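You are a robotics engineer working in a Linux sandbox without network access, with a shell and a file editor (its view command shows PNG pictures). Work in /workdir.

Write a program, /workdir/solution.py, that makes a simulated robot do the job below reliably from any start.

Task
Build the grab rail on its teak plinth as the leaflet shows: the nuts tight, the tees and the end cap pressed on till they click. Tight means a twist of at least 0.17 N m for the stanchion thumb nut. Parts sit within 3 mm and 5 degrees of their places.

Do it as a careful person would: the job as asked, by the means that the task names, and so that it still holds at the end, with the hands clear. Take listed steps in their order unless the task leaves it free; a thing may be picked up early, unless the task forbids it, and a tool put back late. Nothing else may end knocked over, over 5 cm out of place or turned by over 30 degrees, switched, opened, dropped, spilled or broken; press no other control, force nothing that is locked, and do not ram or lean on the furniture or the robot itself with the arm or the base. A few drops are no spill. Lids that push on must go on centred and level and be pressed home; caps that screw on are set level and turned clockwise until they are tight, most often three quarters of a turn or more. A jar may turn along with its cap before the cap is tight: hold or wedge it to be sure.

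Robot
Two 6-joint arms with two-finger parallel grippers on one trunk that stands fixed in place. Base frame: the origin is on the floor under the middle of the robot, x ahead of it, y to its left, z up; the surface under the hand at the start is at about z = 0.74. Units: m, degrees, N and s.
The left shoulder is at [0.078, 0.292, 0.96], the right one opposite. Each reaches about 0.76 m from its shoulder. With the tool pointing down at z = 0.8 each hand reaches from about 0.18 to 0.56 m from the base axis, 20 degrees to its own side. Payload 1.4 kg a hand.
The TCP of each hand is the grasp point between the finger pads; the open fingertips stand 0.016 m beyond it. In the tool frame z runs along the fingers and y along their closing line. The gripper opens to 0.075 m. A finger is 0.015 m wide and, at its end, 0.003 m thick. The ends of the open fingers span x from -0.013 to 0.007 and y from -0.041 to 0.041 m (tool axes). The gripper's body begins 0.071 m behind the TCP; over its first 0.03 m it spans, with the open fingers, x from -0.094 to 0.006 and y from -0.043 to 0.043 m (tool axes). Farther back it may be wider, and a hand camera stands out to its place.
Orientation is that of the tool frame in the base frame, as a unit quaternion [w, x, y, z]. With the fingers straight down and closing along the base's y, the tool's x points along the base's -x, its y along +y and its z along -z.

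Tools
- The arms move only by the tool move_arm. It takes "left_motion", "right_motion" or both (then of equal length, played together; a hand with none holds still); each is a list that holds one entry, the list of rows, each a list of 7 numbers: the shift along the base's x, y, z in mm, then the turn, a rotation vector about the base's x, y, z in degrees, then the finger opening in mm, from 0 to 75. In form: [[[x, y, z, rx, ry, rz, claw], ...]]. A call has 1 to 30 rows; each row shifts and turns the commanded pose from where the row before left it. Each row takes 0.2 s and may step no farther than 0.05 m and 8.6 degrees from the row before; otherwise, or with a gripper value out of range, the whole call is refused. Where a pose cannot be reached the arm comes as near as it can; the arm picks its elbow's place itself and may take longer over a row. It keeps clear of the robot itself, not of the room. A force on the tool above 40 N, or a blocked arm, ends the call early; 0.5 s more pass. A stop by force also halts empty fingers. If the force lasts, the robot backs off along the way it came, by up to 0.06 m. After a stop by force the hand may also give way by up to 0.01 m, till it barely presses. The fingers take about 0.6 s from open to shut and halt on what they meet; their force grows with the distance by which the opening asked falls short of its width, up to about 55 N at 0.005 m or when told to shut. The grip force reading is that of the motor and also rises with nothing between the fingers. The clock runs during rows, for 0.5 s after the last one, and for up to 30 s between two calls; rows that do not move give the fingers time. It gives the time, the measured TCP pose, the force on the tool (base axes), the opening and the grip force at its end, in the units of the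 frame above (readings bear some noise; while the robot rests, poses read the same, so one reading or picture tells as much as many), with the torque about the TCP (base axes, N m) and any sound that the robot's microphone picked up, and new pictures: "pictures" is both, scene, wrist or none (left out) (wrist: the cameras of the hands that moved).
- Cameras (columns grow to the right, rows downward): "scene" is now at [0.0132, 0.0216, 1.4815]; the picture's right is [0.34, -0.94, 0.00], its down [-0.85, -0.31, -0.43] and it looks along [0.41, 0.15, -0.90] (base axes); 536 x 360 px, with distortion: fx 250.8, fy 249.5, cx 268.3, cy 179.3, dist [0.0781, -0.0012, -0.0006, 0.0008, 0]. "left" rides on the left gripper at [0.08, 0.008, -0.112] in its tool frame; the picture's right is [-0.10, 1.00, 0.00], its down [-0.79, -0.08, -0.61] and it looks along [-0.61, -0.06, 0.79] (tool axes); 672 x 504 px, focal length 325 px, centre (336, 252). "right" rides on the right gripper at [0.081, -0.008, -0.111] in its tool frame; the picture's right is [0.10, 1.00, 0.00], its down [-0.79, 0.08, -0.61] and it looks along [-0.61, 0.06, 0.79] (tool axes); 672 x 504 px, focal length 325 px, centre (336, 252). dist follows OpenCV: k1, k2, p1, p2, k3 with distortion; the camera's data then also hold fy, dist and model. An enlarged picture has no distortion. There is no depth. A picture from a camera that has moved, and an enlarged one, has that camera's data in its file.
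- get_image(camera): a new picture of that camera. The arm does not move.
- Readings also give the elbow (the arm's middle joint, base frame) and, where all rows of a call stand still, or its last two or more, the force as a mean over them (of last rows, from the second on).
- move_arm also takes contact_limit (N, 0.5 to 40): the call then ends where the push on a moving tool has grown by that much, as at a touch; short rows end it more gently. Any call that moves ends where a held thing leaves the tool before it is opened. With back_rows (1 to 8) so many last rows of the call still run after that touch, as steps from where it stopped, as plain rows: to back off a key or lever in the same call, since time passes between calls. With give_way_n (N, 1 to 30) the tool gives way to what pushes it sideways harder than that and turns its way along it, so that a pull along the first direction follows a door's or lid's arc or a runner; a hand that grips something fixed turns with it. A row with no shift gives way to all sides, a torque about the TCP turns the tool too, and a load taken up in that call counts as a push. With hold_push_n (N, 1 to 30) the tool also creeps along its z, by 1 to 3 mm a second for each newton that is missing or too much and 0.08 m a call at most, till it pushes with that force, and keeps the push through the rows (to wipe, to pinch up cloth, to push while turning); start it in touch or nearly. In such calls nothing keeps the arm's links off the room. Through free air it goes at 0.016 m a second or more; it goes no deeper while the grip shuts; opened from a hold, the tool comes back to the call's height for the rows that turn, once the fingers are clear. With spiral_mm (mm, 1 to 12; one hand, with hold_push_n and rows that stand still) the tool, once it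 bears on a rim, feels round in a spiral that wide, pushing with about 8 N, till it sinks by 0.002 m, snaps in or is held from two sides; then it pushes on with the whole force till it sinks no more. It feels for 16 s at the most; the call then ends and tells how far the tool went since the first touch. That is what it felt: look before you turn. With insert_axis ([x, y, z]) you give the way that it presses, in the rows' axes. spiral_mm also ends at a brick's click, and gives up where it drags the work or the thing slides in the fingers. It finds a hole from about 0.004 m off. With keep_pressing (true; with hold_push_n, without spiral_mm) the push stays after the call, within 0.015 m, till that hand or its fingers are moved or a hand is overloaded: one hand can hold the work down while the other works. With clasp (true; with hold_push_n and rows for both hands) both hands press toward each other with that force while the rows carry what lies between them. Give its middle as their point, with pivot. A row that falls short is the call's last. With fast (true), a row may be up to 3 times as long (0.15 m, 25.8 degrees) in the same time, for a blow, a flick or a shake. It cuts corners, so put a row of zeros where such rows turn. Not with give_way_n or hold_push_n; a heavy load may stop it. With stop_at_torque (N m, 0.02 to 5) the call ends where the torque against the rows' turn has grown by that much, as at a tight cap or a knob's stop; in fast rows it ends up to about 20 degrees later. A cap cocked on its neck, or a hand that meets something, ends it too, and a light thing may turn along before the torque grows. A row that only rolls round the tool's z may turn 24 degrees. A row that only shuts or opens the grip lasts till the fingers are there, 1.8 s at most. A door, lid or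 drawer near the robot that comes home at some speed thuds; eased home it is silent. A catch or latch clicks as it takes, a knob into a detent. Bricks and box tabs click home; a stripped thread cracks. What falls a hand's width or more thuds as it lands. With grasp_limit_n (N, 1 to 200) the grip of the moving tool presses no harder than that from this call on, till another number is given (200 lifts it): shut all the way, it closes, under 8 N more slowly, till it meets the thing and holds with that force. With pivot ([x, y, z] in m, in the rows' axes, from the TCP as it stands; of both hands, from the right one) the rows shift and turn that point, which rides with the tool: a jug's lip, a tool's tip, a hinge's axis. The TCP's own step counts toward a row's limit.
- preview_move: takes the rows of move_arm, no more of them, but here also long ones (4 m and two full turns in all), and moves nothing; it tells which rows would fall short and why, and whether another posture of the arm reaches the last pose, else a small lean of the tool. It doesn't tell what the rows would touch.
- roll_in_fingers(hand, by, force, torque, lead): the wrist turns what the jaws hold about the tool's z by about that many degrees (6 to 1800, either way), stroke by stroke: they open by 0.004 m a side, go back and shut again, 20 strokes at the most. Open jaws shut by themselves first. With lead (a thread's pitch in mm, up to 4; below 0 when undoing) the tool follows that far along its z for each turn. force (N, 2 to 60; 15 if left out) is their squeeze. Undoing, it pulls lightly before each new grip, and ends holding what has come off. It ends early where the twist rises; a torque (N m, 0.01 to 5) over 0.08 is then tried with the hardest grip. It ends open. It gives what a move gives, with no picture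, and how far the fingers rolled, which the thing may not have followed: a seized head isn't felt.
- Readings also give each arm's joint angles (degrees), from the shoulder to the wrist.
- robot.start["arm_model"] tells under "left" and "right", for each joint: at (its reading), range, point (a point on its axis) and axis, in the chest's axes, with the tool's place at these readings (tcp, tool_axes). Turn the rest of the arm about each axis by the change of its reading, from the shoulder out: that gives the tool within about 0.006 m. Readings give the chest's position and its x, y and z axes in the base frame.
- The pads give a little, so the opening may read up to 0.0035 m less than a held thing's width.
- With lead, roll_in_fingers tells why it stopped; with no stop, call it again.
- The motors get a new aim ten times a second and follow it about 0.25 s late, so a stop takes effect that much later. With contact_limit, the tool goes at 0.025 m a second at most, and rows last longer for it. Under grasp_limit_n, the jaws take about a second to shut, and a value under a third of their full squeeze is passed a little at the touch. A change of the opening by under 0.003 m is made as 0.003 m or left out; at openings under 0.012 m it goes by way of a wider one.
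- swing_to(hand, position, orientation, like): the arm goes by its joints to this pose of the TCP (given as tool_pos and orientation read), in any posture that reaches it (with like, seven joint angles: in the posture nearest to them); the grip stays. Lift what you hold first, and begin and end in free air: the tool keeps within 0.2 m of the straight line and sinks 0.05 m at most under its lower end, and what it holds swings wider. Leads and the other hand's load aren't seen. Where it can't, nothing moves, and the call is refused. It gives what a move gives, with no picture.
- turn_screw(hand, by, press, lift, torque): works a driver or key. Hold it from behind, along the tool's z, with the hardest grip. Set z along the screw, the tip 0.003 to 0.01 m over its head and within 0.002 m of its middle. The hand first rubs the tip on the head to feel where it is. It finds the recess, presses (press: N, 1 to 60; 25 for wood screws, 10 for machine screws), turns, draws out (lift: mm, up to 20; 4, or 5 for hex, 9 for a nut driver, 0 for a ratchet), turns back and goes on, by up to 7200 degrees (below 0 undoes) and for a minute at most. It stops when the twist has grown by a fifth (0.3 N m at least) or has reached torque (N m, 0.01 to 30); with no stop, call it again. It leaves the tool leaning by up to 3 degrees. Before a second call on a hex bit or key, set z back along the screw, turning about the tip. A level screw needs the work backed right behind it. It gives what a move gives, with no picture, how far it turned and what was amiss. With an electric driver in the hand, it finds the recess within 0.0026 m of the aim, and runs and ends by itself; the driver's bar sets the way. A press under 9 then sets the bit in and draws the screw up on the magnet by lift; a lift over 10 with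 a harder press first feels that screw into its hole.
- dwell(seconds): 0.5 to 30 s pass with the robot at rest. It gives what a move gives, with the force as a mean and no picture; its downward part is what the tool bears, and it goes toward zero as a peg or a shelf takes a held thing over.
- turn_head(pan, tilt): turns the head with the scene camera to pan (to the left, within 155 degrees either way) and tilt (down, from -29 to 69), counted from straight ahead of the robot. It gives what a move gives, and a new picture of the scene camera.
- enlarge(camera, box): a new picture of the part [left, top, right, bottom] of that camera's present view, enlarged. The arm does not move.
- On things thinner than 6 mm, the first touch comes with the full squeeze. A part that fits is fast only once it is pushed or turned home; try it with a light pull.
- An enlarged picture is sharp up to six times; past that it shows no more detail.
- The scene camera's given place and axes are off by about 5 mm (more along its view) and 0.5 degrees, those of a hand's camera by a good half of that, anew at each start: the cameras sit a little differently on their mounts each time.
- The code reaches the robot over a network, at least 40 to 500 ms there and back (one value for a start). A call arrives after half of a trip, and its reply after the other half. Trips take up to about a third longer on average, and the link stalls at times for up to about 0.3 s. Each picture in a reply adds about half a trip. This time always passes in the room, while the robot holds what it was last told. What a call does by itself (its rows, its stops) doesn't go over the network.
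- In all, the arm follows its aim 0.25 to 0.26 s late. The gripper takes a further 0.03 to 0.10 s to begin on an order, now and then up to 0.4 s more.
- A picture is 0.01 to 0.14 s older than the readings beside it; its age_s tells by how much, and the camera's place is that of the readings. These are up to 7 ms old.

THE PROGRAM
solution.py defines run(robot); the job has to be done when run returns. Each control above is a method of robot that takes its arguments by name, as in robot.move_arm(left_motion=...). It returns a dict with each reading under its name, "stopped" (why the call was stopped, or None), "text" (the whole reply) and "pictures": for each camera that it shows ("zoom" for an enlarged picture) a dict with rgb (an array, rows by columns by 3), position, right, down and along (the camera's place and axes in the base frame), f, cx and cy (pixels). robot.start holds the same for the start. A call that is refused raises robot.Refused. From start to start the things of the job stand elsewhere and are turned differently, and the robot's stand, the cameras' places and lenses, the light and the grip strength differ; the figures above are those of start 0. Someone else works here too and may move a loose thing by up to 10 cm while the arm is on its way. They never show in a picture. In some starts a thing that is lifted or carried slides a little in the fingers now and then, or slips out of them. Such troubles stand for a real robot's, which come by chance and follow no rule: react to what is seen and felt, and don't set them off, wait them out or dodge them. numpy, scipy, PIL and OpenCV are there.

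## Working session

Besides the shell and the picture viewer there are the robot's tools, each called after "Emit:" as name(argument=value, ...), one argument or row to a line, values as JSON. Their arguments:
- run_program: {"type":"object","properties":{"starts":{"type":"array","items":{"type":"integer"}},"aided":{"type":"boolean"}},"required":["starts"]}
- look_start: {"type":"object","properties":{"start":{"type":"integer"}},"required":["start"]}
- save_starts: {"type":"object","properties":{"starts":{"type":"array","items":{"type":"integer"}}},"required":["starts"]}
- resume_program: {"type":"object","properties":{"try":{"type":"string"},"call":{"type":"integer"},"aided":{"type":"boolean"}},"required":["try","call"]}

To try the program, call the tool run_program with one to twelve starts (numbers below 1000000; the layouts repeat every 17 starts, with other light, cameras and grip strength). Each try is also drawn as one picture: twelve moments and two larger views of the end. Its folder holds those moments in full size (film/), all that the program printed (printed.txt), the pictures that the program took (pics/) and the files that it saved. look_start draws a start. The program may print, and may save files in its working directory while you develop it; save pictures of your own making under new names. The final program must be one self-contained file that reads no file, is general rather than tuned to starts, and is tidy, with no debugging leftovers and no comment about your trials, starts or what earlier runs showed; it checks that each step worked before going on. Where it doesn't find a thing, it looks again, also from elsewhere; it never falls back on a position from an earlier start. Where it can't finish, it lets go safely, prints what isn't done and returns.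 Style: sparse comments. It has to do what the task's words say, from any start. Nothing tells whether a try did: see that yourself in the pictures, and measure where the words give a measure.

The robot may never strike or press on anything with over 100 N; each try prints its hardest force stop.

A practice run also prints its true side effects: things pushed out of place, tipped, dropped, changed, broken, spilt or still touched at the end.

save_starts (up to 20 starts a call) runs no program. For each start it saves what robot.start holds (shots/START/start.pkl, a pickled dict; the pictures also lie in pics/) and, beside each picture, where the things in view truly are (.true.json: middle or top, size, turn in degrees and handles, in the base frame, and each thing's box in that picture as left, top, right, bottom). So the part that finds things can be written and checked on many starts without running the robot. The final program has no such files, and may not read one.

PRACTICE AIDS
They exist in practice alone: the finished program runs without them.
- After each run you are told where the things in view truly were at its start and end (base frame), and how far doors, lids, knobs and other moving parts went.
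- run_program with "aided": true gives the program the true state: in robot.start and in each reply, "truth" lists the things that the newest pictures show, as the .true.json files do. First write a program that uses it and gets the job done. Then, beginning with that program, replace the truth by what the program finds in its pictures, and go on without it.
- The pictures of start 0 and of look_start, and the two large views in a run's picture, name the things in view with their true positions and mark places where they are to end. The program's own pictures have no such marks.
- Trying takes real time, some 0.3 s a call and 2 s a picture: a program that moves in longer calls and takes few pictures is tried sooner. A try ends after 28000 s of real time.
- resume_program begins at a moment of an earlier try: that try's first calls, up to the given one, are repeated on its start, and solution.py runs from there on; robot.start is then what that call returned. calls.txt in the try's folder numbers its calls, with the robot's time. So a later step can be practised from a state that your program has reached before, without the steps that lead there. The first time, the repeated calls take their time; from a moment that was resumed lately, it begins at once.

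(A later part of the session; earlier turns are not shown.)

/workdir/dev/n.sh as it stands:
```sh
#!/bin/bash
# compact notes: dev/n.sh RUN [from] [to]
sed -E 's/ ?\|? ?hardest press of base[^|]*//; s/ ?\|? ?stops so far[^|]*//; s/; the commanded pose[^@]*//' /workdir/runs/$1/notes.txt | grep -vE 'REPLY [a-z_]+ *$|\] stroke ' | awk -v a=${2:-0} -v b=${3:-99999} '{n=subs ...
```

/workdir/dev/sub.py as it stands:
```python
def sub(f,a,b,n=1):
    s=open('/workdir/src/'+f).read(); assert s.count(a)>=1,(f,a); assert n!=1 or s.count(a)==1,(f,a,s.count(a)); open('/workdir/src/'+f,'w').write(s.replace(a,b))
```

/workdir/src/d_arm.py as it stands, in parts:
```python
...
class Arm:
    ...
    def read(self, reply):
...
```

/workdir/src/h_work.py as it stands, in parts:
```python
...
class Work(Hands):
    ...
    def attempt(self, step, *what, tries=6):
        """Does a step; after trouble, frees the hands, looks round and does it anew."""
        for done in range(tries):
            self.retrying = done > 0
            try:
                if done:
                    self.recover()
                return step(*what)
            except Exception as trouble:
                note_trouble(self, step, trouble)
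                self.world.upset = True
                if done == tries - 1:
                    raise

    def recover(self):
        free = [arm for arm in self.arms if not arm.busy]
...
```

```bash
cd /workdir && W=200 dev/n.sh 074_start208 | tail -12; cat dev/build.py; cat dev/harness.py; cat dev/full.py
```

```text
[798 1499s] grip ends [-80.   72.5] 0.36 0.01
[805 1516s] nudge [-0.3  0.2  0.2] [-3.1 -5.7  0.2]
[810 1524s] grip ends [-76.  76.] 0.36 0.01
[811 1527s] shove 111 119.4 [ 1.8  8.1 -1.6  1.9  0.1  0.1] [ 3.7  4.9 -1.1] [0.7 0.4 2.5]
[816 1535s] grip ends [-76.  76.] 0.36 0.01
[816 1535s] RESULT 0.0 [   0.1 -125.6  112. ]
[816 1535s] CHECKPOINT 15 816
[816 1535s] END [('teak plinth', [0.297, 0.112, 0.763], -88.0), ('stanchion pad', [0.292, 0.211, 0.767], -88.0), ('rail stanchion', [0.293, 0.211, 0.804], -88.0), ('stanchion pad', [0.301, 0.012, 0.76
# builds the final program: python3 dev/build.py [out]
import glob,re,sys,ast
src=''.join(open(f).read() for f in sorted(glob.glob('/workdir/src/*.py')))
lines=[l for l in src.split('\n') if not re.match(r'\s*(if [^:]+: )?(note|lag_log|checkpoint|note_trouble)\(',l)]
src='\n'.join(lines)
src=re.sub(r'except Exception as trouble:\n(\s+if done ==)',r'except Exception:\n\1',src)
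ast.parse(src)
assert not re.search(r'\b(note|nut_truth|truth|checkpoint|SPY)\b',src)
open(sys.argv[1] if sys.argv[1:] else '/workdir/solution.py','w').write(src)
print(len(lines),'lines, longest',max(map(len,lines)))
# dev only: loaded after the sources; truth-based survey, notes, fit pictures, checkpoints
import pickle,os,time,json,traceback
from PIL import Image
np.set_printoptions(precision=1,suppress=True,linewidth=200)
NAMES={'teak plinth':'plinth','stanchion pad':'pad','rail stanchion':'stanchion','stanchion thumb nut':'nut','tee fitting':'tee','rail end cap':'cap','leather grip':'grip','grab rail tube':'tube','tube rest':'rest','grab rail leaflet':'leaflet'}
def truth_pose(t):
    n=NAMES[t['name']]; c=np.array(t['centre']); sh=KINDS[n].shape
    if n in('tube','grip'): R=turn(EZ,t['yaw']+180)
    elif n=='tee' and t['tilt']>45: R=turn(EZ,t['yaw']-90)@turn(EY,90)
    else: R=turn(EZ,wrap(t['yaw']+90,180))
    return pose(c-R[:3,:3]@sh.middle,R[:3,:3])
class Spy:
    def __init__(s,r): s.r=r; s.start=r.start; s.Refused=r.Refused; s.n=0; s.t=0; s.truth=[]; s.texts=[]
    def __getattr__(s,k):
        f=getattr(s.r,k)
        def g(**a):
            r=f(**a); s.n+=1; s.t=r.get('time',s.t); s.truth=r.get('truth',s.truth); s.last=r
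            extra=[l for l in r['text'].split('\n') if l and not l.startswith(('time','left_','right_','left joints allow','right joints allow','chest','head','picture','stops so far','hardest press'))]
            if extra and k not in('get_image','enlarge'): note('REPLY',k,' | '.join(extra)[:300],'@',[f.name for f in traceback.extract_stack()[-6:-2]] if 'reach' in r['text'] else '')
            if k in('move_arm','swing_to'):
                for n in('left','right'):
                    if n+'_motion' in a or a.get('hand')==n: print(s.n,n[0],r[n+'_joint angles'],r[n+'_tool_pos'],r[n+'_ft_force'],r[n+'_width'],'ROWS',len(a.get(n+'_motion',[[]])[0]),a.get(n+'_motion') if r.get('stopped') or 'reach' in r['text'] else '',file=MOVES,flush=True)
            return r
        return g
MOVES=open('moves.txt','w')
SPY=None; LOG=open('notes.txt','w')
ALL=open('all.txt','w')
def note(*a):
    for f in (ALL,) if a[0].startswith('   ') else (ALL,LOG): print(f'[{SPY.n} {SPY.t:.0f}s]',*a,file=f,flush=True)
_Fit=Fit; os.makedirs('fits',exist_ok=True); _last=[None,None,0]
class Fit(_Fit):
    def __init__(s,view,frame,parts,spread,reaches,blockers=()):
        super().__init__(view,frame,parts,spread,reaches,blockers)
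        if _last[0] is not view: _last[0]=view; _last[1]=view.rgb.astype(np.uint8).copy(); _last[2]=SPY.n
        uv=view.project(apply(s.seen,s.points)); e=s.errors(s.x)
        for p,ee,ww in zip(uv,e,s.weight):
            cv2.circle(_last[1],tuple((p*16).astype(int)),16,(0,255,0) if ww>.3 and abs(ee)<2*s.scale else (255,0,255),-1,cv2.LINE_AA,4)
        Image.fromarray(_last[1]).save(f'fits/{_last[2]:04d}.jpg',quality=88)
        name=[k.name for k in KINDS.values() if k.shape is parts[0][0]]
        note('   fit',*name,'share %.2f n %.0f'%(s.share,s.count),s.x[:3]/MM,s.x[3:]/DEG)
def truth_survey(h):
    r=h.robot.turn_head(pan=5,tilt=58); T={}
    for t in h.robot.start.get('truth',[])+r['truth']: T[t['name'],tuple(np.round(t['centre'],2))]=t
    h.world.things=[Thing(NAMES[t['name']],truth_pose(t)) for t in T.values() if t['name'] in NAMES]
    for t in T.values():
        if t['name'].startswith(('teal','blue')):
            c=np.array(t['centre'])[:2]-(.085*t['name'].startswith('blue'),0); h.world.corner=c-(.07,-.813)
            h.world.clutter=[Shape([Solid(box((c[0]/MM-35,c[0]/MM+205),(c[1]/MM-88,c[1]/MM+88),(740,778)))])]
    if not h.world.all('rest'): h.world.things.append(Thing('rest',h.world.all('grip')[0].pose@shift(-.029,0,-.029)))
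    if not h.world.all('leaflet'): h.world.things.append(Thing('leaflet',h.world.all('rest')[0].pose@shift(.2,.04,0)))
    note('things',[t.name for t in h.world.things],h.world.corner*1e3)
    h.sight.calibrator.forget_place(h.world.plinth.pose,8,1)
def checkpoint(h,name):
    robot,h.robot=h.robot,None
    import copyreg
    ids={id(v):k for k,v in globals().items() if isinstance(v,(Shape,type))}; ids.update({id(v):'KINDS:'+k for k,v in KINDS.items()})
    class P(pickle.Pickler):
        def persistent_id(s,o): return ids.get(id(o))
    P(open(f'ck_{name}.pkl','wb')).dump((SPY.n,h)); h.robot=robot; note('CHECKPOINT',name,SPY.n)
def restore(path,robot):
    class U(pickle.Unpickler):
        def persistent_load(s,k): return KINDS[k[6:]] if k.startswith('KINDS:') else globals()[k]
    n,h=U(open(path,'rb')).load(); h.robot=robot; robot.n=n; return h
def nearest_truth(thing):
    c=[t for t in SPY.truth if NAMES.get(t['name'])==thing.name]
    return min(c,key=lambda t:norm(t['centre']-thing.middle)) if c else None
_measure=Hands.measure
def _m(h,arm,*a,**k):
    v=_measure(h,arm,*a,**k); P=nearest_truth(h.world.plinth)
    if P:
        ep=h.world.plinth.middle-P['centre']; t=arm.load and nearest_truth(arm.load)
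        if t: e=arm.load.middle-t['centre']; note('   TRUTH',arm.name,arm.load.name,'rel',(e-ep)/MM,'plinth',ep/MM,'yaw %.0f'%heading(-arm.tool()[:3,0]))
    return v
Hands.measure=_m
def nut_truth(n):
    t=nearest_truth(n); return t and ('%.1f'%((t['centre'][2]-TABLE)/MM),t['yaw'])
def resurvey(h):
    for a in h.arms: h.park(a)
    r=h.robot.turn_head(pan=5,tilt=58); w=h.world; keep=[t for t in w.things if t.seat is not None or t.name=='plinth']
    new=[Thing(NAMES[t['name']],truth_pose(t)) for t in r['truth'] if t['name'] in NAMES]
    new=[t for t in new if not any(k.name==t.name and norm(k.middle-t.middle)<(.2 if t.name=='plinth' else .015) for k in keep)]
    for n in('rest','leaflet'):
        if not any(t.name==n for t in new): new+=w.all(n)
    w.things=keep+new; note('things',[t.name for t in new])
LAG=open('lag.txt','w')
def lag_log(arm,k): print(arm.name[0],arm.load.name if arm.load else '-',arm.run_ups,*np.round(np.r_[arm.q/DEG,arm.sides,(arm.aim-arm.q)/DEG],3),file=LAG,flush=True)
def boot(robot,pattern):
    global SPY
    SPY=robot=Spy(robot); s=os.getcwd().split('start')[-1]
    return restore('/workdir/runs/'+pattern%s,robot)
def rel_truth(h,thing):
    t=nearest_truth(thing); P=nearest_truth(h.world.plinth)
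    return t and P and ((np.array(t['centre'])-P['centre'])/MM,t['yaw'],t.get('tilt'))
_restore=restore
def restore(path,robot):
    h=_restore(path,robot)
    for a in h.arms: a.__dict__.setdefault('busy',False)
    for t in h.world.all('tee'):
        if t.seat is not None: t.seat[2,3]=RAIL_HEIGHT*MM
    return h

_restore2=restore
def restore(path,robot):
    h=_restore2(path,robot); h.sight.__dict__.setdefault('sights',[EX,EZ]); [a.__dict__.setdefault('weight',0.) for a in h.arms]; return h

def staged(h,steps):
    try:
        for name,f in steps: f(); checkpoint(h,name)
    except BaseException:
        checkpoint(h,'fail'); raise

import traceback
def note_trouble(h,step,e):
    tb=traceback.extract_tb(e.__traceback__)
    note('TROUBLE',step.__name__,type(e).__name__,e,'@','>'.join(f.name for f in tb[1:]), tb[-1].lineno if not isinstance(e,Failed) else '')
_restore3=restore
def restore(path,robot):
    h=_restore3(path,robot); [a.__dict__.setdefault('way_out',EZ) for a in h.arms]
    for t in h.world.things: t.kind=KINDS[t.name]; t.shape=t.kind.shape
    return h
_restore4=restore
def restore(path,robot):
    h=_restore4(path,robot)
    for a in h.arms:
        if not hasattr(a,'lens'): a.lens=View(pickle.load(open('/workdir/shots/0/start.pkl','rb'))['pictures'][a.name])
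    return h
def record_zooms():
    _look=Body.look_at
    def look(h,arm,thing=None,*a):
        v=_look(h,arm,thing,*a)
        if thing is not None and thing.shape.radius<SMALL:
            h.world.settle(); h.target=thing; checkpoint(h,'z%d'%SPY.n); d=dict(vars(v)); d['rgb']=d['rgb'].astype(np.uint8)
            pickle.dump((arm.name,thing.pose,d,[d],nearest_truth(thing),nearest_truth(h.world.plinth)),open('z%d.pkl'%SPY.n,'wb'))
        return v
    Body.look_at=look
_restore5=restore
def restore(path,robot):
    h=_restore5(path,robot); h.world.__dict__.setdefault('skew',np.zeros(3)); return h
_restore6=restore
def restore(path,robot):
    h=_restore6(path,robot); [a.__dict__.setdefault('weight_at',np.zeros(3)) for a in h.arms]; return h
_restore7=restore
def restore(path,robot):
    h=_restore7(path,robot); [a.__dict__.setdefault('drift',np.zeros(6)) for a in h.arms]; return h
_restore8=restore
def restore(path,robot):
    h=_restore8(path,robot); h.__dict__.setdefault('retrying',False); return h
_restore9=restore
def restore(path,robot):
    h=_restore9(path,robot); h.__dict__.setdefault('stretched',17); h.world.__dict__.setdefault('upset',False)
    for t in h.world.things: t.__dict__.setdefault('origin',t.pose)
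    return h
import glob,traceback
for _f in sorted(glob.glob('/workdir/src/*.py'))+['/workdir/dev/harness.py']: exec(compile(open(_f).read(),_f,'exec'))
def run(robot):
    global SPY
    SPY=robot=Spy(robot); h=Job(robot)
    h.wake(); h.build()
    note('END',[(t['name'],t['centre'],t['yaw']) for t in robot.truth if t['name'] in NAMES])
```

```bash
cd /workdir && cp -r src bak/src_14 && python3 - <<'E'
exec(open('/workdir/dev/sub.py').read())
sub('h_work.py',"""                if done == tries - 1:
                    raise
""","""                if done == tries - 1:
                    raise
                print(f'Trying again, for {trouble}.')
""")
E
sed -i '/^src=re.sub(r.except Exception as trouble/d' dev/build.py && python3 dev/build.py && python3 -c "
import ast;ast.parse(open('solution.py').read())
exec(open('solution.py').read())
print('ok')" && grep -n "note\|print" solution.py
```

```text
2576 lines, longest 156
ok
1783:                print(f'Trying again, for {trouble}.')
2559:                print('While letting go:', trouble)
2567:                print(f'Stopped at {name}: {trouble}. Not done:', ', '.join(step[0] for step in steps[k:]))
2569:        print('The grab rail is built.')
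```

Emit:
run_program(
  starts=[300,301,302,303,304,305,306,307,308,309],
  aided=false,
)

```text
start 300: the program ran to its end; ended at 1522 s after 894 calls; force stops 0; side effects: none; picture: runs/075_start300/film.png
truly, at the start (base frame, m): teak plinth middle [0.217, 0.118, 0.763], turned -87.0 degrees; stanchion pad middle [0.224, 0.321, 0.744], turned -95.0 degrees; rail stanchion middle [0.231, 0.411, 0.773], turned -93.0 degrees; stanchion pad middle [0.208, -0.088, 0.744], turned -91.0 degrees; rail stanchion middle [0.225, -0.175, 0.773], turned 71.0 degrees; leather grip middle [0.416, 0.163, 0.769], turned -172.0 degrees; grab rail tube middle [0.358, 0.163, 0.764], turned -172.0 degrees; tee fitting middle [0.41, 0.43, 0.755], turned 44.0 degrees; tee fitting middle [0.392, -0.048, 0.765], turned -93.0 degrees; stanchion thumb nut middle [0.482, 0.41, 0.747], turned -22.0 degrees; stanchion thumb nut middle [0.442, 0.314, 0.747], turned 79.0 degrees; stanchion thumb nut middle [0.443, -0.139, 0.747], turned -167.0 degrees; stanchion thumb nut middle [0.334, -0.142, 0.747], turned -82.0 degrees; rail end cap middle [0.447, -0.025, 0.753], turned 141.0 degrees; tube rest middle [0.388, 0.159, 0.755], turned -82.0 degrees; grab rail leaflet middle [0.636, 0.155, 0.873], turned -88.0 degrees
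truly, at the end (base frame, m): teak plinth middle [0.283, 0.115, 0.763], turned -89.0 degrees; stanchion pad middle [0.281, 0.214, 0.767], turned -89.0 degrees; rail stanchion middle [0.28, 0.215, 0.804], turned -89.0 degrees; stanchion pad middle [0.285, 0.016, 0.767], turned -89.0 degrees; rail stanchion middle [0.285, 0.014, 0.804], turned 91.0 degrees; leather grip middle [0.282, 0.115, 0.85], turned -179.0 degrees; grab rail tube middle [0.282, 0.118, 0.851], turned -179.0 degrees; tee fitting middle [0.28, 0.215, 0.842], turned 91.0 degrees; tee fitting middle [0.285, 0.014, 0.842], turned -89.0 degrees; stanchion thumb nut middle [0.331, 0.216, 0.782], turned -72.0 degrees; stanchion thumb nut middle [0.231, 0.214, 0.782], turned -10.0 degrees; stanchion thumb nut middle [0.235, 0.014, 0.782], turned -137.0 degrees; stanchion thumb nut middle [0.335, 0.016, 0.782], turned -70.0 degrees; rail end cap middle [0.286, -0.021, 0.851], turned 1.0 degrees; white vinyl pleat middle [0.36, -0.318, 0.756], turned 0.0 degrees; blue vinyl bolster middle [0.275, -0.318, 0.759], turned 0.0 degrees
The grab rail is built.

start 301: the program ran to its end; ended at 1440 s after 692 calls; force stops 0; side effects: none; picture: runs/075_start301/film.png
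truly, at the start (base frame, m): teak plinth middle [0.381, 0.047, 0.763], turned -89.0 degrees; stanchion pad middle [0.392, 0.231, 0.744], turned -89.0 degrees; rail stanchion middle [0.406, 0.345, 0.773], turned 93.0 degrees; stanchion pad middle [0.371, -0.19, 0.744], turned -103.0 degrees; rail stanchion middle [0.399, -0.283, 0.773], turned -95.0 degrees; leather grip middle [0.571, 0.064, 0.769], turned 174.0 degrees; grab rail tube middle [0.514, 0.079, 0.764], turned 174.0 degrees; tee fitting middle [0.541, 0.269, 0.755], turned -113.0 degrees; tee fitting middle [0.511, -0.206, 0.755], turned -67.0 degrees; stanchion thumb nut middle [0.358, 0.284, 0.747], turned 178.0 degrees; stanchion thumb nut middle [0.657, 0.214, 0.747], turned 7.0 degrees; stanchion thumb nut middle [0.61, -0.088, 0.747], turned 107.0 degrees; stanchion thumb nut middle [0.582, -0.22, 0.747], turned 106.0 degrees; rail end cap middle [0.623, -0.168, 0.753], turned 12.0 degrees; tube rest middle [0.543, 0.067, 0.755], turned -96.0 degrees; teal vinyl pleat middle [0.34, -0.418, 0.756], turned 0.0 degrees
truly, at the end (base frame, m): teak plinth middle [0.381, 0.047, 0.763], turned -89.0 degrees; stanchion pad middle [0.378, 0.147, 0.767], turned -89.0 degrees; rail stanchion middle [0.378, 0.147, 0.804], turned 91.0 degrees; stanchion pad middle [0.383, -0.053, 0.767], turned -89.0 degrees; rail stanchion middle [0.382, -0.053, 0.804], turned -89.0 degrees; leather grip middle [0.38, 0.047, 0.85], turned -178.0 degrees; grab rail tube middle [0.38, 0.05, 0.851], turned 0.0 degrees; tee fitting middle [0.378, 0.147, 0.842], turned 91.0 degrees; tee fitting middle [0.382, -0.053, 0.842], turned 91.0 degrees; stanchion thumb nut middle [0.428, 0.148, 0.782], turned 145.0 degrees;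 stanchion thumb nut middle [0.328, 0.145, 0.782], turned -3.0 degrees; stanchion thumb nut middle [0.333, -0.055, 0.782], turned 113.0 degrees; stanchion thumb nut middle [0.433, -0.052, 0.782], turned 115.0 degrees; rail end cap middle [0.383, -0.089, 0.851], turned 1.0 degrees; teal vinyl pleat middle [0.34, -0.418, 0.756], turned 0.0 degrees; blue vinyl bolster middle [0.425, -0.418, 0.759], turned 0.0 degrees
Trying again, for the stanchion is not where it was.
The grab rail is built.

start 302: the program ran to its end; ended at 1887 s after 865 calls; force stops 0; side effects: none; picture: runs/075_start302/film.png
truly, at the start (base frame, m): teak plinth middle [0.236, 0.094, 0.763], turned -90.0 degrees; stanchion pad middle [0.23, 0.275, 0.744], turned -90.0 degrees; rail stanchion middle [0.237, 0.364, 0.773], turned 55.0 degrees; stanchion pad middle [0.216, -0.14, 0.744], turned -87.0 degrees; rail stanchion middle [0.26, -0.207, 0.773], turned -96.0 degrees; leather grip middle [0.42, 0.156, 0.769], turned -171.0 degrees; grab rail tube middle [0.362, 0.155, 0.764], turned -171.0 degrees; tee fitting middle [0.401, 0.415, 0.755], turned -49.0 degrees; tee fitting middle [0.345, -0.135, 0.755], turned -128.0 degrees; stanchion thumb nut middle [0.362, 0.34, 0.747], turned -141.0 degrees; stanchion thumb nut middle [0.489, 0.292, 0.747], turned -54.0 degrees; stanchion thumb nut middle [0.477, -0.048, 0.747], turned 13.0 degrees; stanchion thumb nut middle [0.473, -0.155, 0.747], turned 20.0 degrees; rail end cap middle [0.526, -0.185, 0.753], turned -3.0 degrees; tube rest middle [0.392, 0.152, 0.755], turned -81.0 degrees; grab rail leaflet middle [0.631, 0.081, 0.873], turned -92.0 degrees
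truly, at the end (base frame, m): teak plinth middle [0.285, 0.09, 0.763], turned -89.0 degrees; stanchion pad middle [0.283, 0.189, 0.767], turned -89.0 degrees; rail stanchion middle [0.284, 0.189, 0.804], turned 91.0 degrees; stanchion pad middle [0.288, -0.009, 0.767], turned -89.0 degrees; rail stanchion middle [0.287, -0.01, 0.804], turned -89.0 degrees; leather grip middle [0.285, 0.089, 0.85], turned 2.0 degrees; grab rail tube middle [0.285, 0.092, 0.851], turned 180.0 degrees; tee fitting middle [0.284, 0.189, 0.842], turned -89.0 degrees; tee fitting middle [0.287, -0.01, 0.842], turned -89.0 degrees; stanchion thumb nut middle [0.333, 0.191, 0.782], turned 170.0 degrees; stanchion thumb nut middle [0.233, 0.189, 0.782], turned 156.0 degrees; stanchion thumb nut middle [0.237, -0.011, 0.782], turned 22.0 degrees; stanchion thumb nut middle [0.337, -0.009, 0.782], turned 31.0 degrees; rail end cap middle [0.287, -0.047, 0.851], turned -179.0 degrees; white vinyl pleat middle [0.36, -0.368, 0.756], turned 0.0 degrees; blue vinyl bolster middle [0.275, -0.368, 0.759], turned 0.0 degrees
The grab rail is built.

start 303: the program ran to its end; ended at 1518 s after 798 calls; force stops 0; side effects: none; picture: runs/075_start303/film.png
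truly, at the start (base frame, m): teak plinth middle [0.353, 0.14, 0.763], turned -89.0 degrees; stanchion pad middle [0.336, 0.335, 0.744], turned -96.0 degrees; rail stanchion middle [0.465, 0.403, 0.773], turned -176.0 degrees; stanchion pad middle [0.364, -0.069, 0.744], turned -86.0 degrees; rail stanchion middle [0.316, -0.18, 0.773], turned -86.0 degrees; leather grip middle [0.545, 0.136, 0.769], turned 179.0 degrees; grab rail tube middle [0.487, 0.145, 0.764], turned 179.0 degrees; tee fitting middle [0.551, 0.406, 0.755], turned 129.0 degrees; tee fitting middle [0.471, -0.195, 0.755], turned 90.0 degrees; stanchion thumb nut middle [0.565, 0.274, 0.747], turned 86.0 degrees; stanchion thumb nut middle [0.306, 0.406, 0.747], turned -57.0 degrees; stanchion thumb nut middle [0.461, -0.137, 0.747], turned -117.0 degrees; stanchion thumb nut middle [0.573, -0.041, 0.747], turned -22.0 degrees; rail end cap middle [0.511, -0.034, 0.753], turned -127.0 degrees; tube rest middle [0.516, 0.136, 0.755], turned -91.0 degrees; teal vinyl pleat middle [0.29, -0.318, 0.756], turned 0.0 degrees
truly, at the end (base frame, m): teak plinth middle [0.351, 0.14, 0.763], turned -88.0 degrees; stanchion pad middle [0.348, 0.239, 0.767], turned -88.0 degrees; rail stanchion middle [0.348, 0.239, 0.804], turned 92.0 degrees; stanchion pad middle [0.355, 0.039, 0.767], turned -88.0 degrees; rail stanchion middle [0.354, 0.04, 0.804], turned -89.0 degrees; leather grip middle [0.351, 0.139, 0.85], turned -178.0 degrees; grab rail tube middle [0.351, 0.142, 0.851], turned -179.0 degrees; tee fitting middle [0.348, 0.239, 0.842], turned -88.0 degrees; tee fitting middle [0.354, 0.04, 0.842], turned 91.0 degrees; stanchion thumb nut middle [0.299, 0.238, 0.782], turned -25.0 degrees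; stanchion thumb nut middle [0.399, 0.241, 0.782], turned -107.0 degrees; stanchion thumb nut middle [0.404, 0.041, 0.782], turned -106.0 degrees; stanchion thumb nut middle [0.304, 0.038, 0.782], turned 7.0 degrees; rail end cap middle [0.355, 0.003, 0.851], turned 2.0 degrees; blue vinyl bolster middle [0.375, -0.318, 0.759], turned 0.0 degrees; teal vinyl pleat middle [0.29, -0.318, 0.756], turned 0.0 degrees
Trying again, for the pad is not where it was.
Trying again, for stopped in row 4 (right hand): the held thing left the tool; the commanded pose is now the measured one.
The grab rail is built.

start 304: the program ran to its end; ended at 1551 s after 805 calls; force stops 0; side effects: none; picture: runs/075_start304/film.png
truly, at the start (base frame, m): teak plinth middle [0.41, 0.136, 0.763], turned 94.0 degrees; stanchion pad middle [0.422, 0.321, 0.744], turned -92.0 degrees; rail stanchion middle [0.47, 0.408, 0.773], turned -109.0 degrees; stanchion pad middle [0.368, -0.062, 0.744], turned -102.0 degrees; rail stanchion middle [0.351, -0.143, 0.773], turned -90.0 degrees; leather grip middle [0.599, 0.131, 0.769], turned 178.0 degrees; grab rail tube middle [0.541, 0.142, 0.764], turned 178.0 degrees; tee fitting middle [0.682, 0.33, 0.755], turned 32.0 degrees; tee fitting middle [0.487, -0.1, 0.755], turned -60.0 degrees; stanchion thumb nut middle [0.36, 0.471, 0.747], turned -180.0 degrees; stanchion thumb nut middle [0.468, -0.186, 0.747], turned -84.0 degrees; stanchion thumb nut middle [0.617, -0.114, 0.747], turned 35.0 degrees; rail end cap middle [0.563, -0.051, 0.753], turned 53.0 degrees; teal vinyl pleat middle [0.34, -0.318, 0.756], turned 0.0 degrees; blue vinyl bolster middle [0.425, -0.318, 0.759], turned 0.0 degrees; backrest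 backer middle [0.42, -0.605, 0.754], turned -90.0 degrees
truly, at the end (base frame, m): teak plinth middle [0.409, 0.135, 0.763], turned 94.0 degrees; stanchion pad middle [0.402, 0.234, 0.767], turned -86.0 degrees; rail stanchion middle [0.402, 0.235, 0.804], turned -86.0 degrees; stanchion pad middle [0.415, 0.035, 0.767], turned -86.0 degrees; rail stanchion middle [0.415, 0.035, 0.804], turned -86.0 degrees; leather grip middle [0.408, 0.134, 0.85], turned 4.0 degrees; grab rail tube middle [0.408, 0.138, 0.851], turned -176.0 degrees; tee fitting middle [0.402, 0.235, 0.842], turned -86.0 degrees; tee fitting middle [0.415, 0.035, 0.842], turned 94.0 degrees; stanchion thumb nut middle [0.352, 0.231, 0.782], turned -71.0 degrees; stanchion thumb nut middle [0.451, 0.239, 0.782], turned 156.0 degrees; stanchion thumb nut middle [0.466, 0.039, 0.782], turned -70.0 degrees; stanchion thumb nut middle [0.366, 0.032, 0.782], turned 48.0 degrees; rail end cap middle [0.418, -0.001, 0.851], turned -176.0 degrees; teal vinyl pleat middle [0.34, -0.318, 0.756], turned 0.0 degrees; blue vinyl bolster middle [0.425, -0.318, 0.759], turned 0.0 degrees
Trying again, for the pad is not where it was.
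The grab rail is built.

start 305: the program ran to its end; ended at 1398 s after 708 calls; force stops 0; side effects: none; picture: runs/075_start305/film.png
truly, at the start (base frame, m): teak plinth middle [0.323, -0.028, 0.763], turned -87.0 degrees; stanchion pad middle [0.371, 0.158, 0.744], turned -89.0 degrees; rail stanchion middle [0.335, 0.242, 0.773], turned 119.0 degrees; stanchion pad middle [0.32, -0.232, 0.744], turned -90.0 degrees; rail stanchion middle [0.31, -0.314, 0.773], turned -65.0 degrees; leather grip middle [0.518, -0.042, 0.769], turned 172.0 degrees; grab rail tube middle [0.462, -0.026, 0.764], turned 172.0 degrees; tee fitting middle [0.445, 0.294, 0.755], turned -80.0 degrees; tee fitting middle [0.443, -0.321, 0.755], turned -171.0 degrees; stanchion thumb nut middle [0.578, 0.273, 0.747], turned -146.0 degrees; stanchion thumb nut middle [0.524, 0.249, 0.747], turned 156.0 degrees; stanchion thumb nut middle [0.505, -0.209, 0.747], turned 81.0 degrees; stanchion thumb nut middle [0.624, -0.325, 0.747], turned -62.0 degrees; rail end cap middle [0.42, -0.209, 0.753], turned 177.0 degrees; tube rest middle [0.489, -0.038, 0.755], turned -98.0 degrees; blue vinyl bolster middle [0.375, -0.468, 0.759], turned 0.0 degrees
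truly, at the end (base frame, m): teak plinth middle [0.322, -0.028, 0.763], turned -87.0 degrees; stanchion pad middle [0.318, 0.071, 0.767], turned -87.0 degrees; rail stanchion middle [0.316, 0.071, 0.804], turned 93.0 degrees; stanchion pad middle [0.327, -0.128, 0.767], turned -87.0 degrees; rail stanchion middle [0.328, -0.127, 0.804], turned -87.0 degrees; leather grip middle [0.322, -0.027, 0.85], turned 3.0 degrees; grab rail tube middle [0.322, -0.025, 0.851], turned -177.0 degrees; tee fitting middle [0.316, 0.071, 0.842], turned 93.0 degrees; tee fitting middle [0.328, -0.127, 0.842], turned 93.0 degrees; stanchion thumb nut middle [0.367, 0.074, 0.782], turned 166.0 degrees; stanchion thumb nut middle [0.267, 0.069, 0.782], turned 70.0 degrees; stanchion thumb nut middle [0.277, -0.131, 0.782], turned -109.0 degrees; stanchion thumb nut middle [0.377, -0.125, 0.782], turned -50.0 degrees; rail end cap middle [0.33, -0.164, 0.851], turned 3.0 degrees; blue vinyl bolster middle [0.375, -0.468, 0.759], turned 0.0 degrees; teal vinyl pleat middle [0.29, -0.468, 0.756], turned 0.0 degrees
Trying again, for the nut is not where it was.
The grab rail is built.

start 306: the program ran to its end; ended at 1355 s after 745 calls; force stops 0; side effects: none; picture: runs/075_start306/film.png
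truly, at the start (base frame, m): teak plinth middle [0.344, 0.137, 0.763], turned -93.0 degrees; stanchion pad middle [0.316, 0.318, 0.744], turned -91.0 degrees; rail stanchion middle [0.326, 0.389, 0.773], turned -98.0 degrees; stanchion pad middle [0.305, -0.068, 0.744], turned -83.0 degrees; rail stanchion middle [0.32, -0.181, 0.773], turned -92.0 degrees; leather grip middle [0.535, 0.136, 0.769], turned 174.0 degrees; grab rail tube middle [0.478, 0.151, 0.764], turned 174.0 degrees; tee fitting middle [0.457, 0.417, 0.755], turned 96.0 degrees; tee fitting middle [0.52, -0.04, 0.755], turned 25.0 degrees; stanchion thumb nut middle [0.51, 0.339, 0.747], turned 134.0 degrees; stanchion thumb nut middle [0.369, 0.476, 0.747], turned -152.0 degrees; stanchion thumb nut middle [0.447, -0.077, 0.747], turned 27.0 degrees; stanchion thumb nut middle [0.423, -0.134, 0.747], turned 0.0 degrees; rail end cap middle [0.501, -0.187, 0.753], turned 152.0 degrees; teal vinyl pleat middle [0.29, -0.318, 0.756], turned 0.0 degrees; blue vinyl bolster middle [0.375, -0.318, 0.759], turned 0.0 degrees
truly, at the end (base frame, m): teak plinth middle [0.343, 0.137, 0.763], turned -93.0 degrees; stanchion pad middle [0.348, 0.236, 0.767], turned -93.0 degrees; rail stanchion middle [0.349, 0.236, 0.804], turned -94.0 degrees; stanchion pad middle [0.337, 0.037, 0.767], turned -93.0 degrees; rail stanchion middle [0.338, 0.038, 0.804], turned -94.0 degrees; leather grip middle [0.343, 0.137, 0.85], turned 177.0 degrees; grab rail tube middle [0.343, 0.14, 0.851], turned 177.0 degrees; tee fitting middle [0.348, 0.236, 0.842], turned 87.0 degrees; tee fitting middle [0.338, 0.038, 0.842], turned 87.0 degrees; stanchion thumb nut middle [0.299, 0.24, 0.782], turned 117.0 degrees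; stanchion thumb nut middle [0.399, 0.234, 0.782], turned -147.0 degrees; stanchion thumb nut middle [0.288, 0.04, 0.782], turned 32.0 degrees; stanchion thumb nut middle [0.388, 0.035, 0.782], turned 6.0 degrees; rail end cap middle [0.336, 0.001, 0.851], turned 177.0 degrees; blue vinyl bolster middle [0.375, -0.318, 0.759], turned 0.0 degrees; teal vinyl pleat middle [0.29, -0.318, 0.756], turned 0.0 degrees
The grab rail is built.

start 307: the program ran to its end; ended at 1330 s after 684 calls; force stops 0; side effects: none; picture: runs/075_start307/film.png
truly, at the start (base frame, m): teak plinth middle [0.355, 0.025, 0.763], turned -90.0 degrees; stanchion pad middle [0.345, 0.222, 0.744], turned -91.0 degrees; rail stanchion middle [0.341, 0.292, 0.773], turned -84.0 degrees; stanchion pad middle [0.324, -0.204, 0.744], turned -103.0 degrees; rail stanchion middle [0.338, -0.282, 0.773], turned -93.0 degrees; leather grip middle [0.532, 0.015, 0.769], turned 176.0 degrees; grab rail tube middle [0.475, 0.027, 0.764], turned 176.0 degrees; tee fitting middle [0.57, 0.338, 0.755], turned 41.0 degrees; tee fitting middle [0.445, -0.162, 0.755], turned -105.0 degrees; stanchion thumb nut middle [0.445, 0.344, 0.747], turned -58.0 degrees; stanchion thumb nut middle [0.653, 0.214, 0.747], turned -174.0 degrees; stanchion thumb nut middle [0.565, -0.311, 0.747], turned 158.0 degrees; stanchion thumb nut middle [0.548, -0.124, 0.747], turned -65.0 degrees; rail end cap middle [0.442, -0.264, 0.753], turned 65.0 degrees; tube rest middle [0.504, 0.017, 0.755], turned -94.0 degrees; teal vinyl pleat middle [0.29, -0.418, 0.756], turned 0.0 degrees
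truly, at the end (base frame, m): teak plinth middle [0.355, 0.025, 0.763], turned -90.0 degrees; stanchion pad middle [0.354, 0.124, 0.767], turned -90.0 degrees; rail stanchion middle [0.355, 0.124, 0.804], turned -90.0 degrees; stanchion pad middle [0.354, -0.075, 0.767], turned -90.0 degrees; rail stanchion middle [0.354, -0.075, 0.804], turned -90.0 degrees; leather grip middle [0.354, 0.025, 0.85], turned 0.0 degrees; grab rail tube middle [0.354, 0.027, 0.851], turned 0.0 degrees; tee fitting middle [0.355, 0.124, 0.842], turned 90.0 degrees; tee fitting middle [0.354, -0.075, 0.842], turned 89.0 degrees; stanchion thumb nut middle [0.405, 0.125, 0.782], turned -110.0 degrees; stanchion thumb nut middle [0.305, 0.125, 0.782], turned 114.0 degrees; stanchion thumb nut middle [0.404, -0.075, 0.782], turned -154.0 degrees; stanchion thumb nut middle [0.304, -0.075, 0.782], turned -78.0 degrees; rail end cap middle [0.353, -0.112, 0.851], turned 0.0 degrees; blue vinyl bolster middle [0.375, -0.418, 0.759], turned 0.0 degrees; teal vinyl pleat middle [0.29, -0.418, 0.756], turned 0.0 degrees
The grab rail is built.

start 308: the program ran to its end; ended at 1693 s after 839 calls; force stops 0; side effects: none; picture: runs/075_start308/film.png
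truly, at the start (base frame, m): teak plinth middle [0.254, 0.108, 0.763], turned -84.0 degrees; stanchion pad middle [0.236, 0.355, 0.744], turned 94.0 degrees; rail stanchion middle [0.284, 0.441, 0.773], turned -65.0 degrees; stanchion pad middle [0.228, -0.099, 0.744], turned -79.0 degrees; rail stanchion middle [0.295, -0.171, 0.773], turned -86.0 degrees; leather grip middle [0.443, 0.108, 0.769], turned -179.0 degrees; grab rail tube middle [0.385, 0.115, 0.764], turned -179.0 degrees; tee fitting middle [0.4, 0.464, 0.755], turned 129.0 degrees; tee fitting middle [0.461, -0.212, 0.755], turned -176.0 degrees; stanchion thumb nut middle [0.45, 0.341, 0.747], turned -135.0 degrees; stanchion thumb nut middle [0.421, 0.395, 0.747], turned 21.0 degrees; stanchion thumb nut middle [0.419, -0.063, 0.747], turned 32.0 degrees; stanchion thumb nut middle [0.504, -0.123, 0.747], turned -24.0 degrees; rail end cap middle [0.333, -0.082, 0.753], turned 12.0 degrees; tube rest middle [0.414, 0.107, 0.755], turned -89.0 degrees; grab rail leaflet middle [0.616, 0.179, 0.873], turned -99.0 degrees
truly, at the end (base frame, m): teak plinth middle [0.299, 0.108, 0.763], turned -87.0 degrees; stanchion pad middle [0.293, 0.207, 0.767], turned 93.0 degrees; rail stanchion middle [0.293, 0.207, 0.804], turned -87.0 degrees; stanchion pad middle [0.304, 0.009, 0.767], turned -87.0 degrees; rail stanchion middle [0.303, 0.008, 0.804], turned -87.0 degrees; leather grip middle [0.298, 0.108, 0.85], turned -177.0 degrees; grab rail tube middle [0.298, 0.11, 0.851], turned -177.0 degrees; tee fitting middle [0.293, 0.207, 0.842], turned 93.0 degrees; tee fitting middle [0.303, 0.008, 0.842], turned 93.0 degrees; stanchion thumb nut middle [0.244, 0.205, 0.782], turned 136.0 degrees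; stanchion thumb nut middle [0.344, 0.21, 0.782], turned -28.0 degrees; stanchion thumb nut middle [0.254, 0.005, 0.782], turned 60.0 degrees; stanchion thumb nut middle [0.354, 0.01, 0.782], turned 7.0 degrees; rail end cap middle [0.305, -0.029, 0.851], turned -177.0 degrees; white vinyl pleat middle [0.36, -0.318, 0.756], turned 0.0 degrees; blue vinyl bolster middle [0.275, -0.318, 0.759], turned 0.0 degrees
The grab rail is built.

start 309: the program ran to its end; ended at 1490 s after 785 calls; force stops 0; side effects: none; picture: runs/075_start309/film.png
truly, at the start (base frame, m): teak plinth middle [0.331, 0.089, 0.763], turned -96.0 degrees; stanchion pad middle [0.335, 0.288, 0.744], turned -86.0 degrees; rail stanchion middle [0.407, 0.361, 0.773], turned 83.0 degrees; stanchion pad middle [0.351, -0.129, 0.744], turned -90.0 degrees; rail stanchion middle [0.311, -0.215, 0.773], turned 86.0 degrees; leather grip middle [0.531, 0.062, 0.769], turned -179.0 degrees; grab rail tube middle [0.472, 0.07, 0.764], turned -179.0 degrees; tee fitting middle [0.551, 0.231, 0.755], turned -167.0 degrees; tee fitting middle [0.603, -0.264, 0.755], turned 45.0 degrees; stanchion thumb nut middle [0.515, 0.288, 0.747], turned -90.0 degrees; stanchion thumb nut middle [0.454, 0.288, 0.747], turned -85.0 degrees; stanchion thumb nut middle [0.465, -0.162, 0.747], turned -97.0 degrees; stanchion thumb nut middle [0.488, -0.105, 0.747], turned 113.0 degrees; rail end cap middle [0.554, -0.075, 0.753], turned -6.0 degrees; teal vinyl pleat middle [0.29, -0.368, 0.756], turned 0.0 degrees; blue vinyl bolster middle [0.375, -0.368, 0.759], turned 0.0 degrees
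truly, at the end (base frame, m): teak plinth middle [0.33, 0.089, 0.763], turned -96.0 degrees; stanchion pad middle [0.34, 0.188, 0.767], turned -96.0 degrees; rail stanchion middle [0.341, 0.188, 0.804], turned 84.0 degrees; stanchion pad middle [0.319, -0.01, 0.767], turned -96.0 degrees; rail stanchion middle [0.319, -0.01, 0.804], turned 84.0 degrees; leather grip middle [0.33, 0.089, 0.85], turned -7.0 degrees; grab rail tube middle [0.33, 0.092, 0.851], turned 174.0 degrees; tee fitting middle [0.341, 0.188, 0.842], turned 84.0 degrees; tee fitting middle [0.319, -0.01, 0.842], turned 83.0 degrees; stanchion thumb nut middle [0.39, 0.183, 0.782], turned -125.0 degrees; stanchion thumb nut middle [0.291, 0.194, 0.782], turned -102.0 degrees; stanchion thumb nut middle [0.369, -0.016, 0.782], turned -72.0 degrees; stanchion thumb nut middle [0.269, -0.005, 0.782], turned 76.0 degrees; rail end cap middle [0.315, -0.047, 0.851], turned 174.0 degrees; blue vinyl bolster middle [0.375, -0.368, 0.759], turned 0.0 degrees; teal vinyl pleat middle [0.29, -0.368, 0.756], turned 0.0 degrees
The grab rail is built.
```

```bash
cd /workdir && cp solution.py bak/solution_075.py && ls runs/075_start300 && tail -5 runs/075_start300/calls.txt
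```

```text
calls.txt
film
film.png
pics
printed.txt
solution.py
890 1514.8 s move_arm
891 1516.2 s move_arm
892 1520.8 s move_arm
893 1521.9 s turn_head
894 1522.0 s enlarge
```

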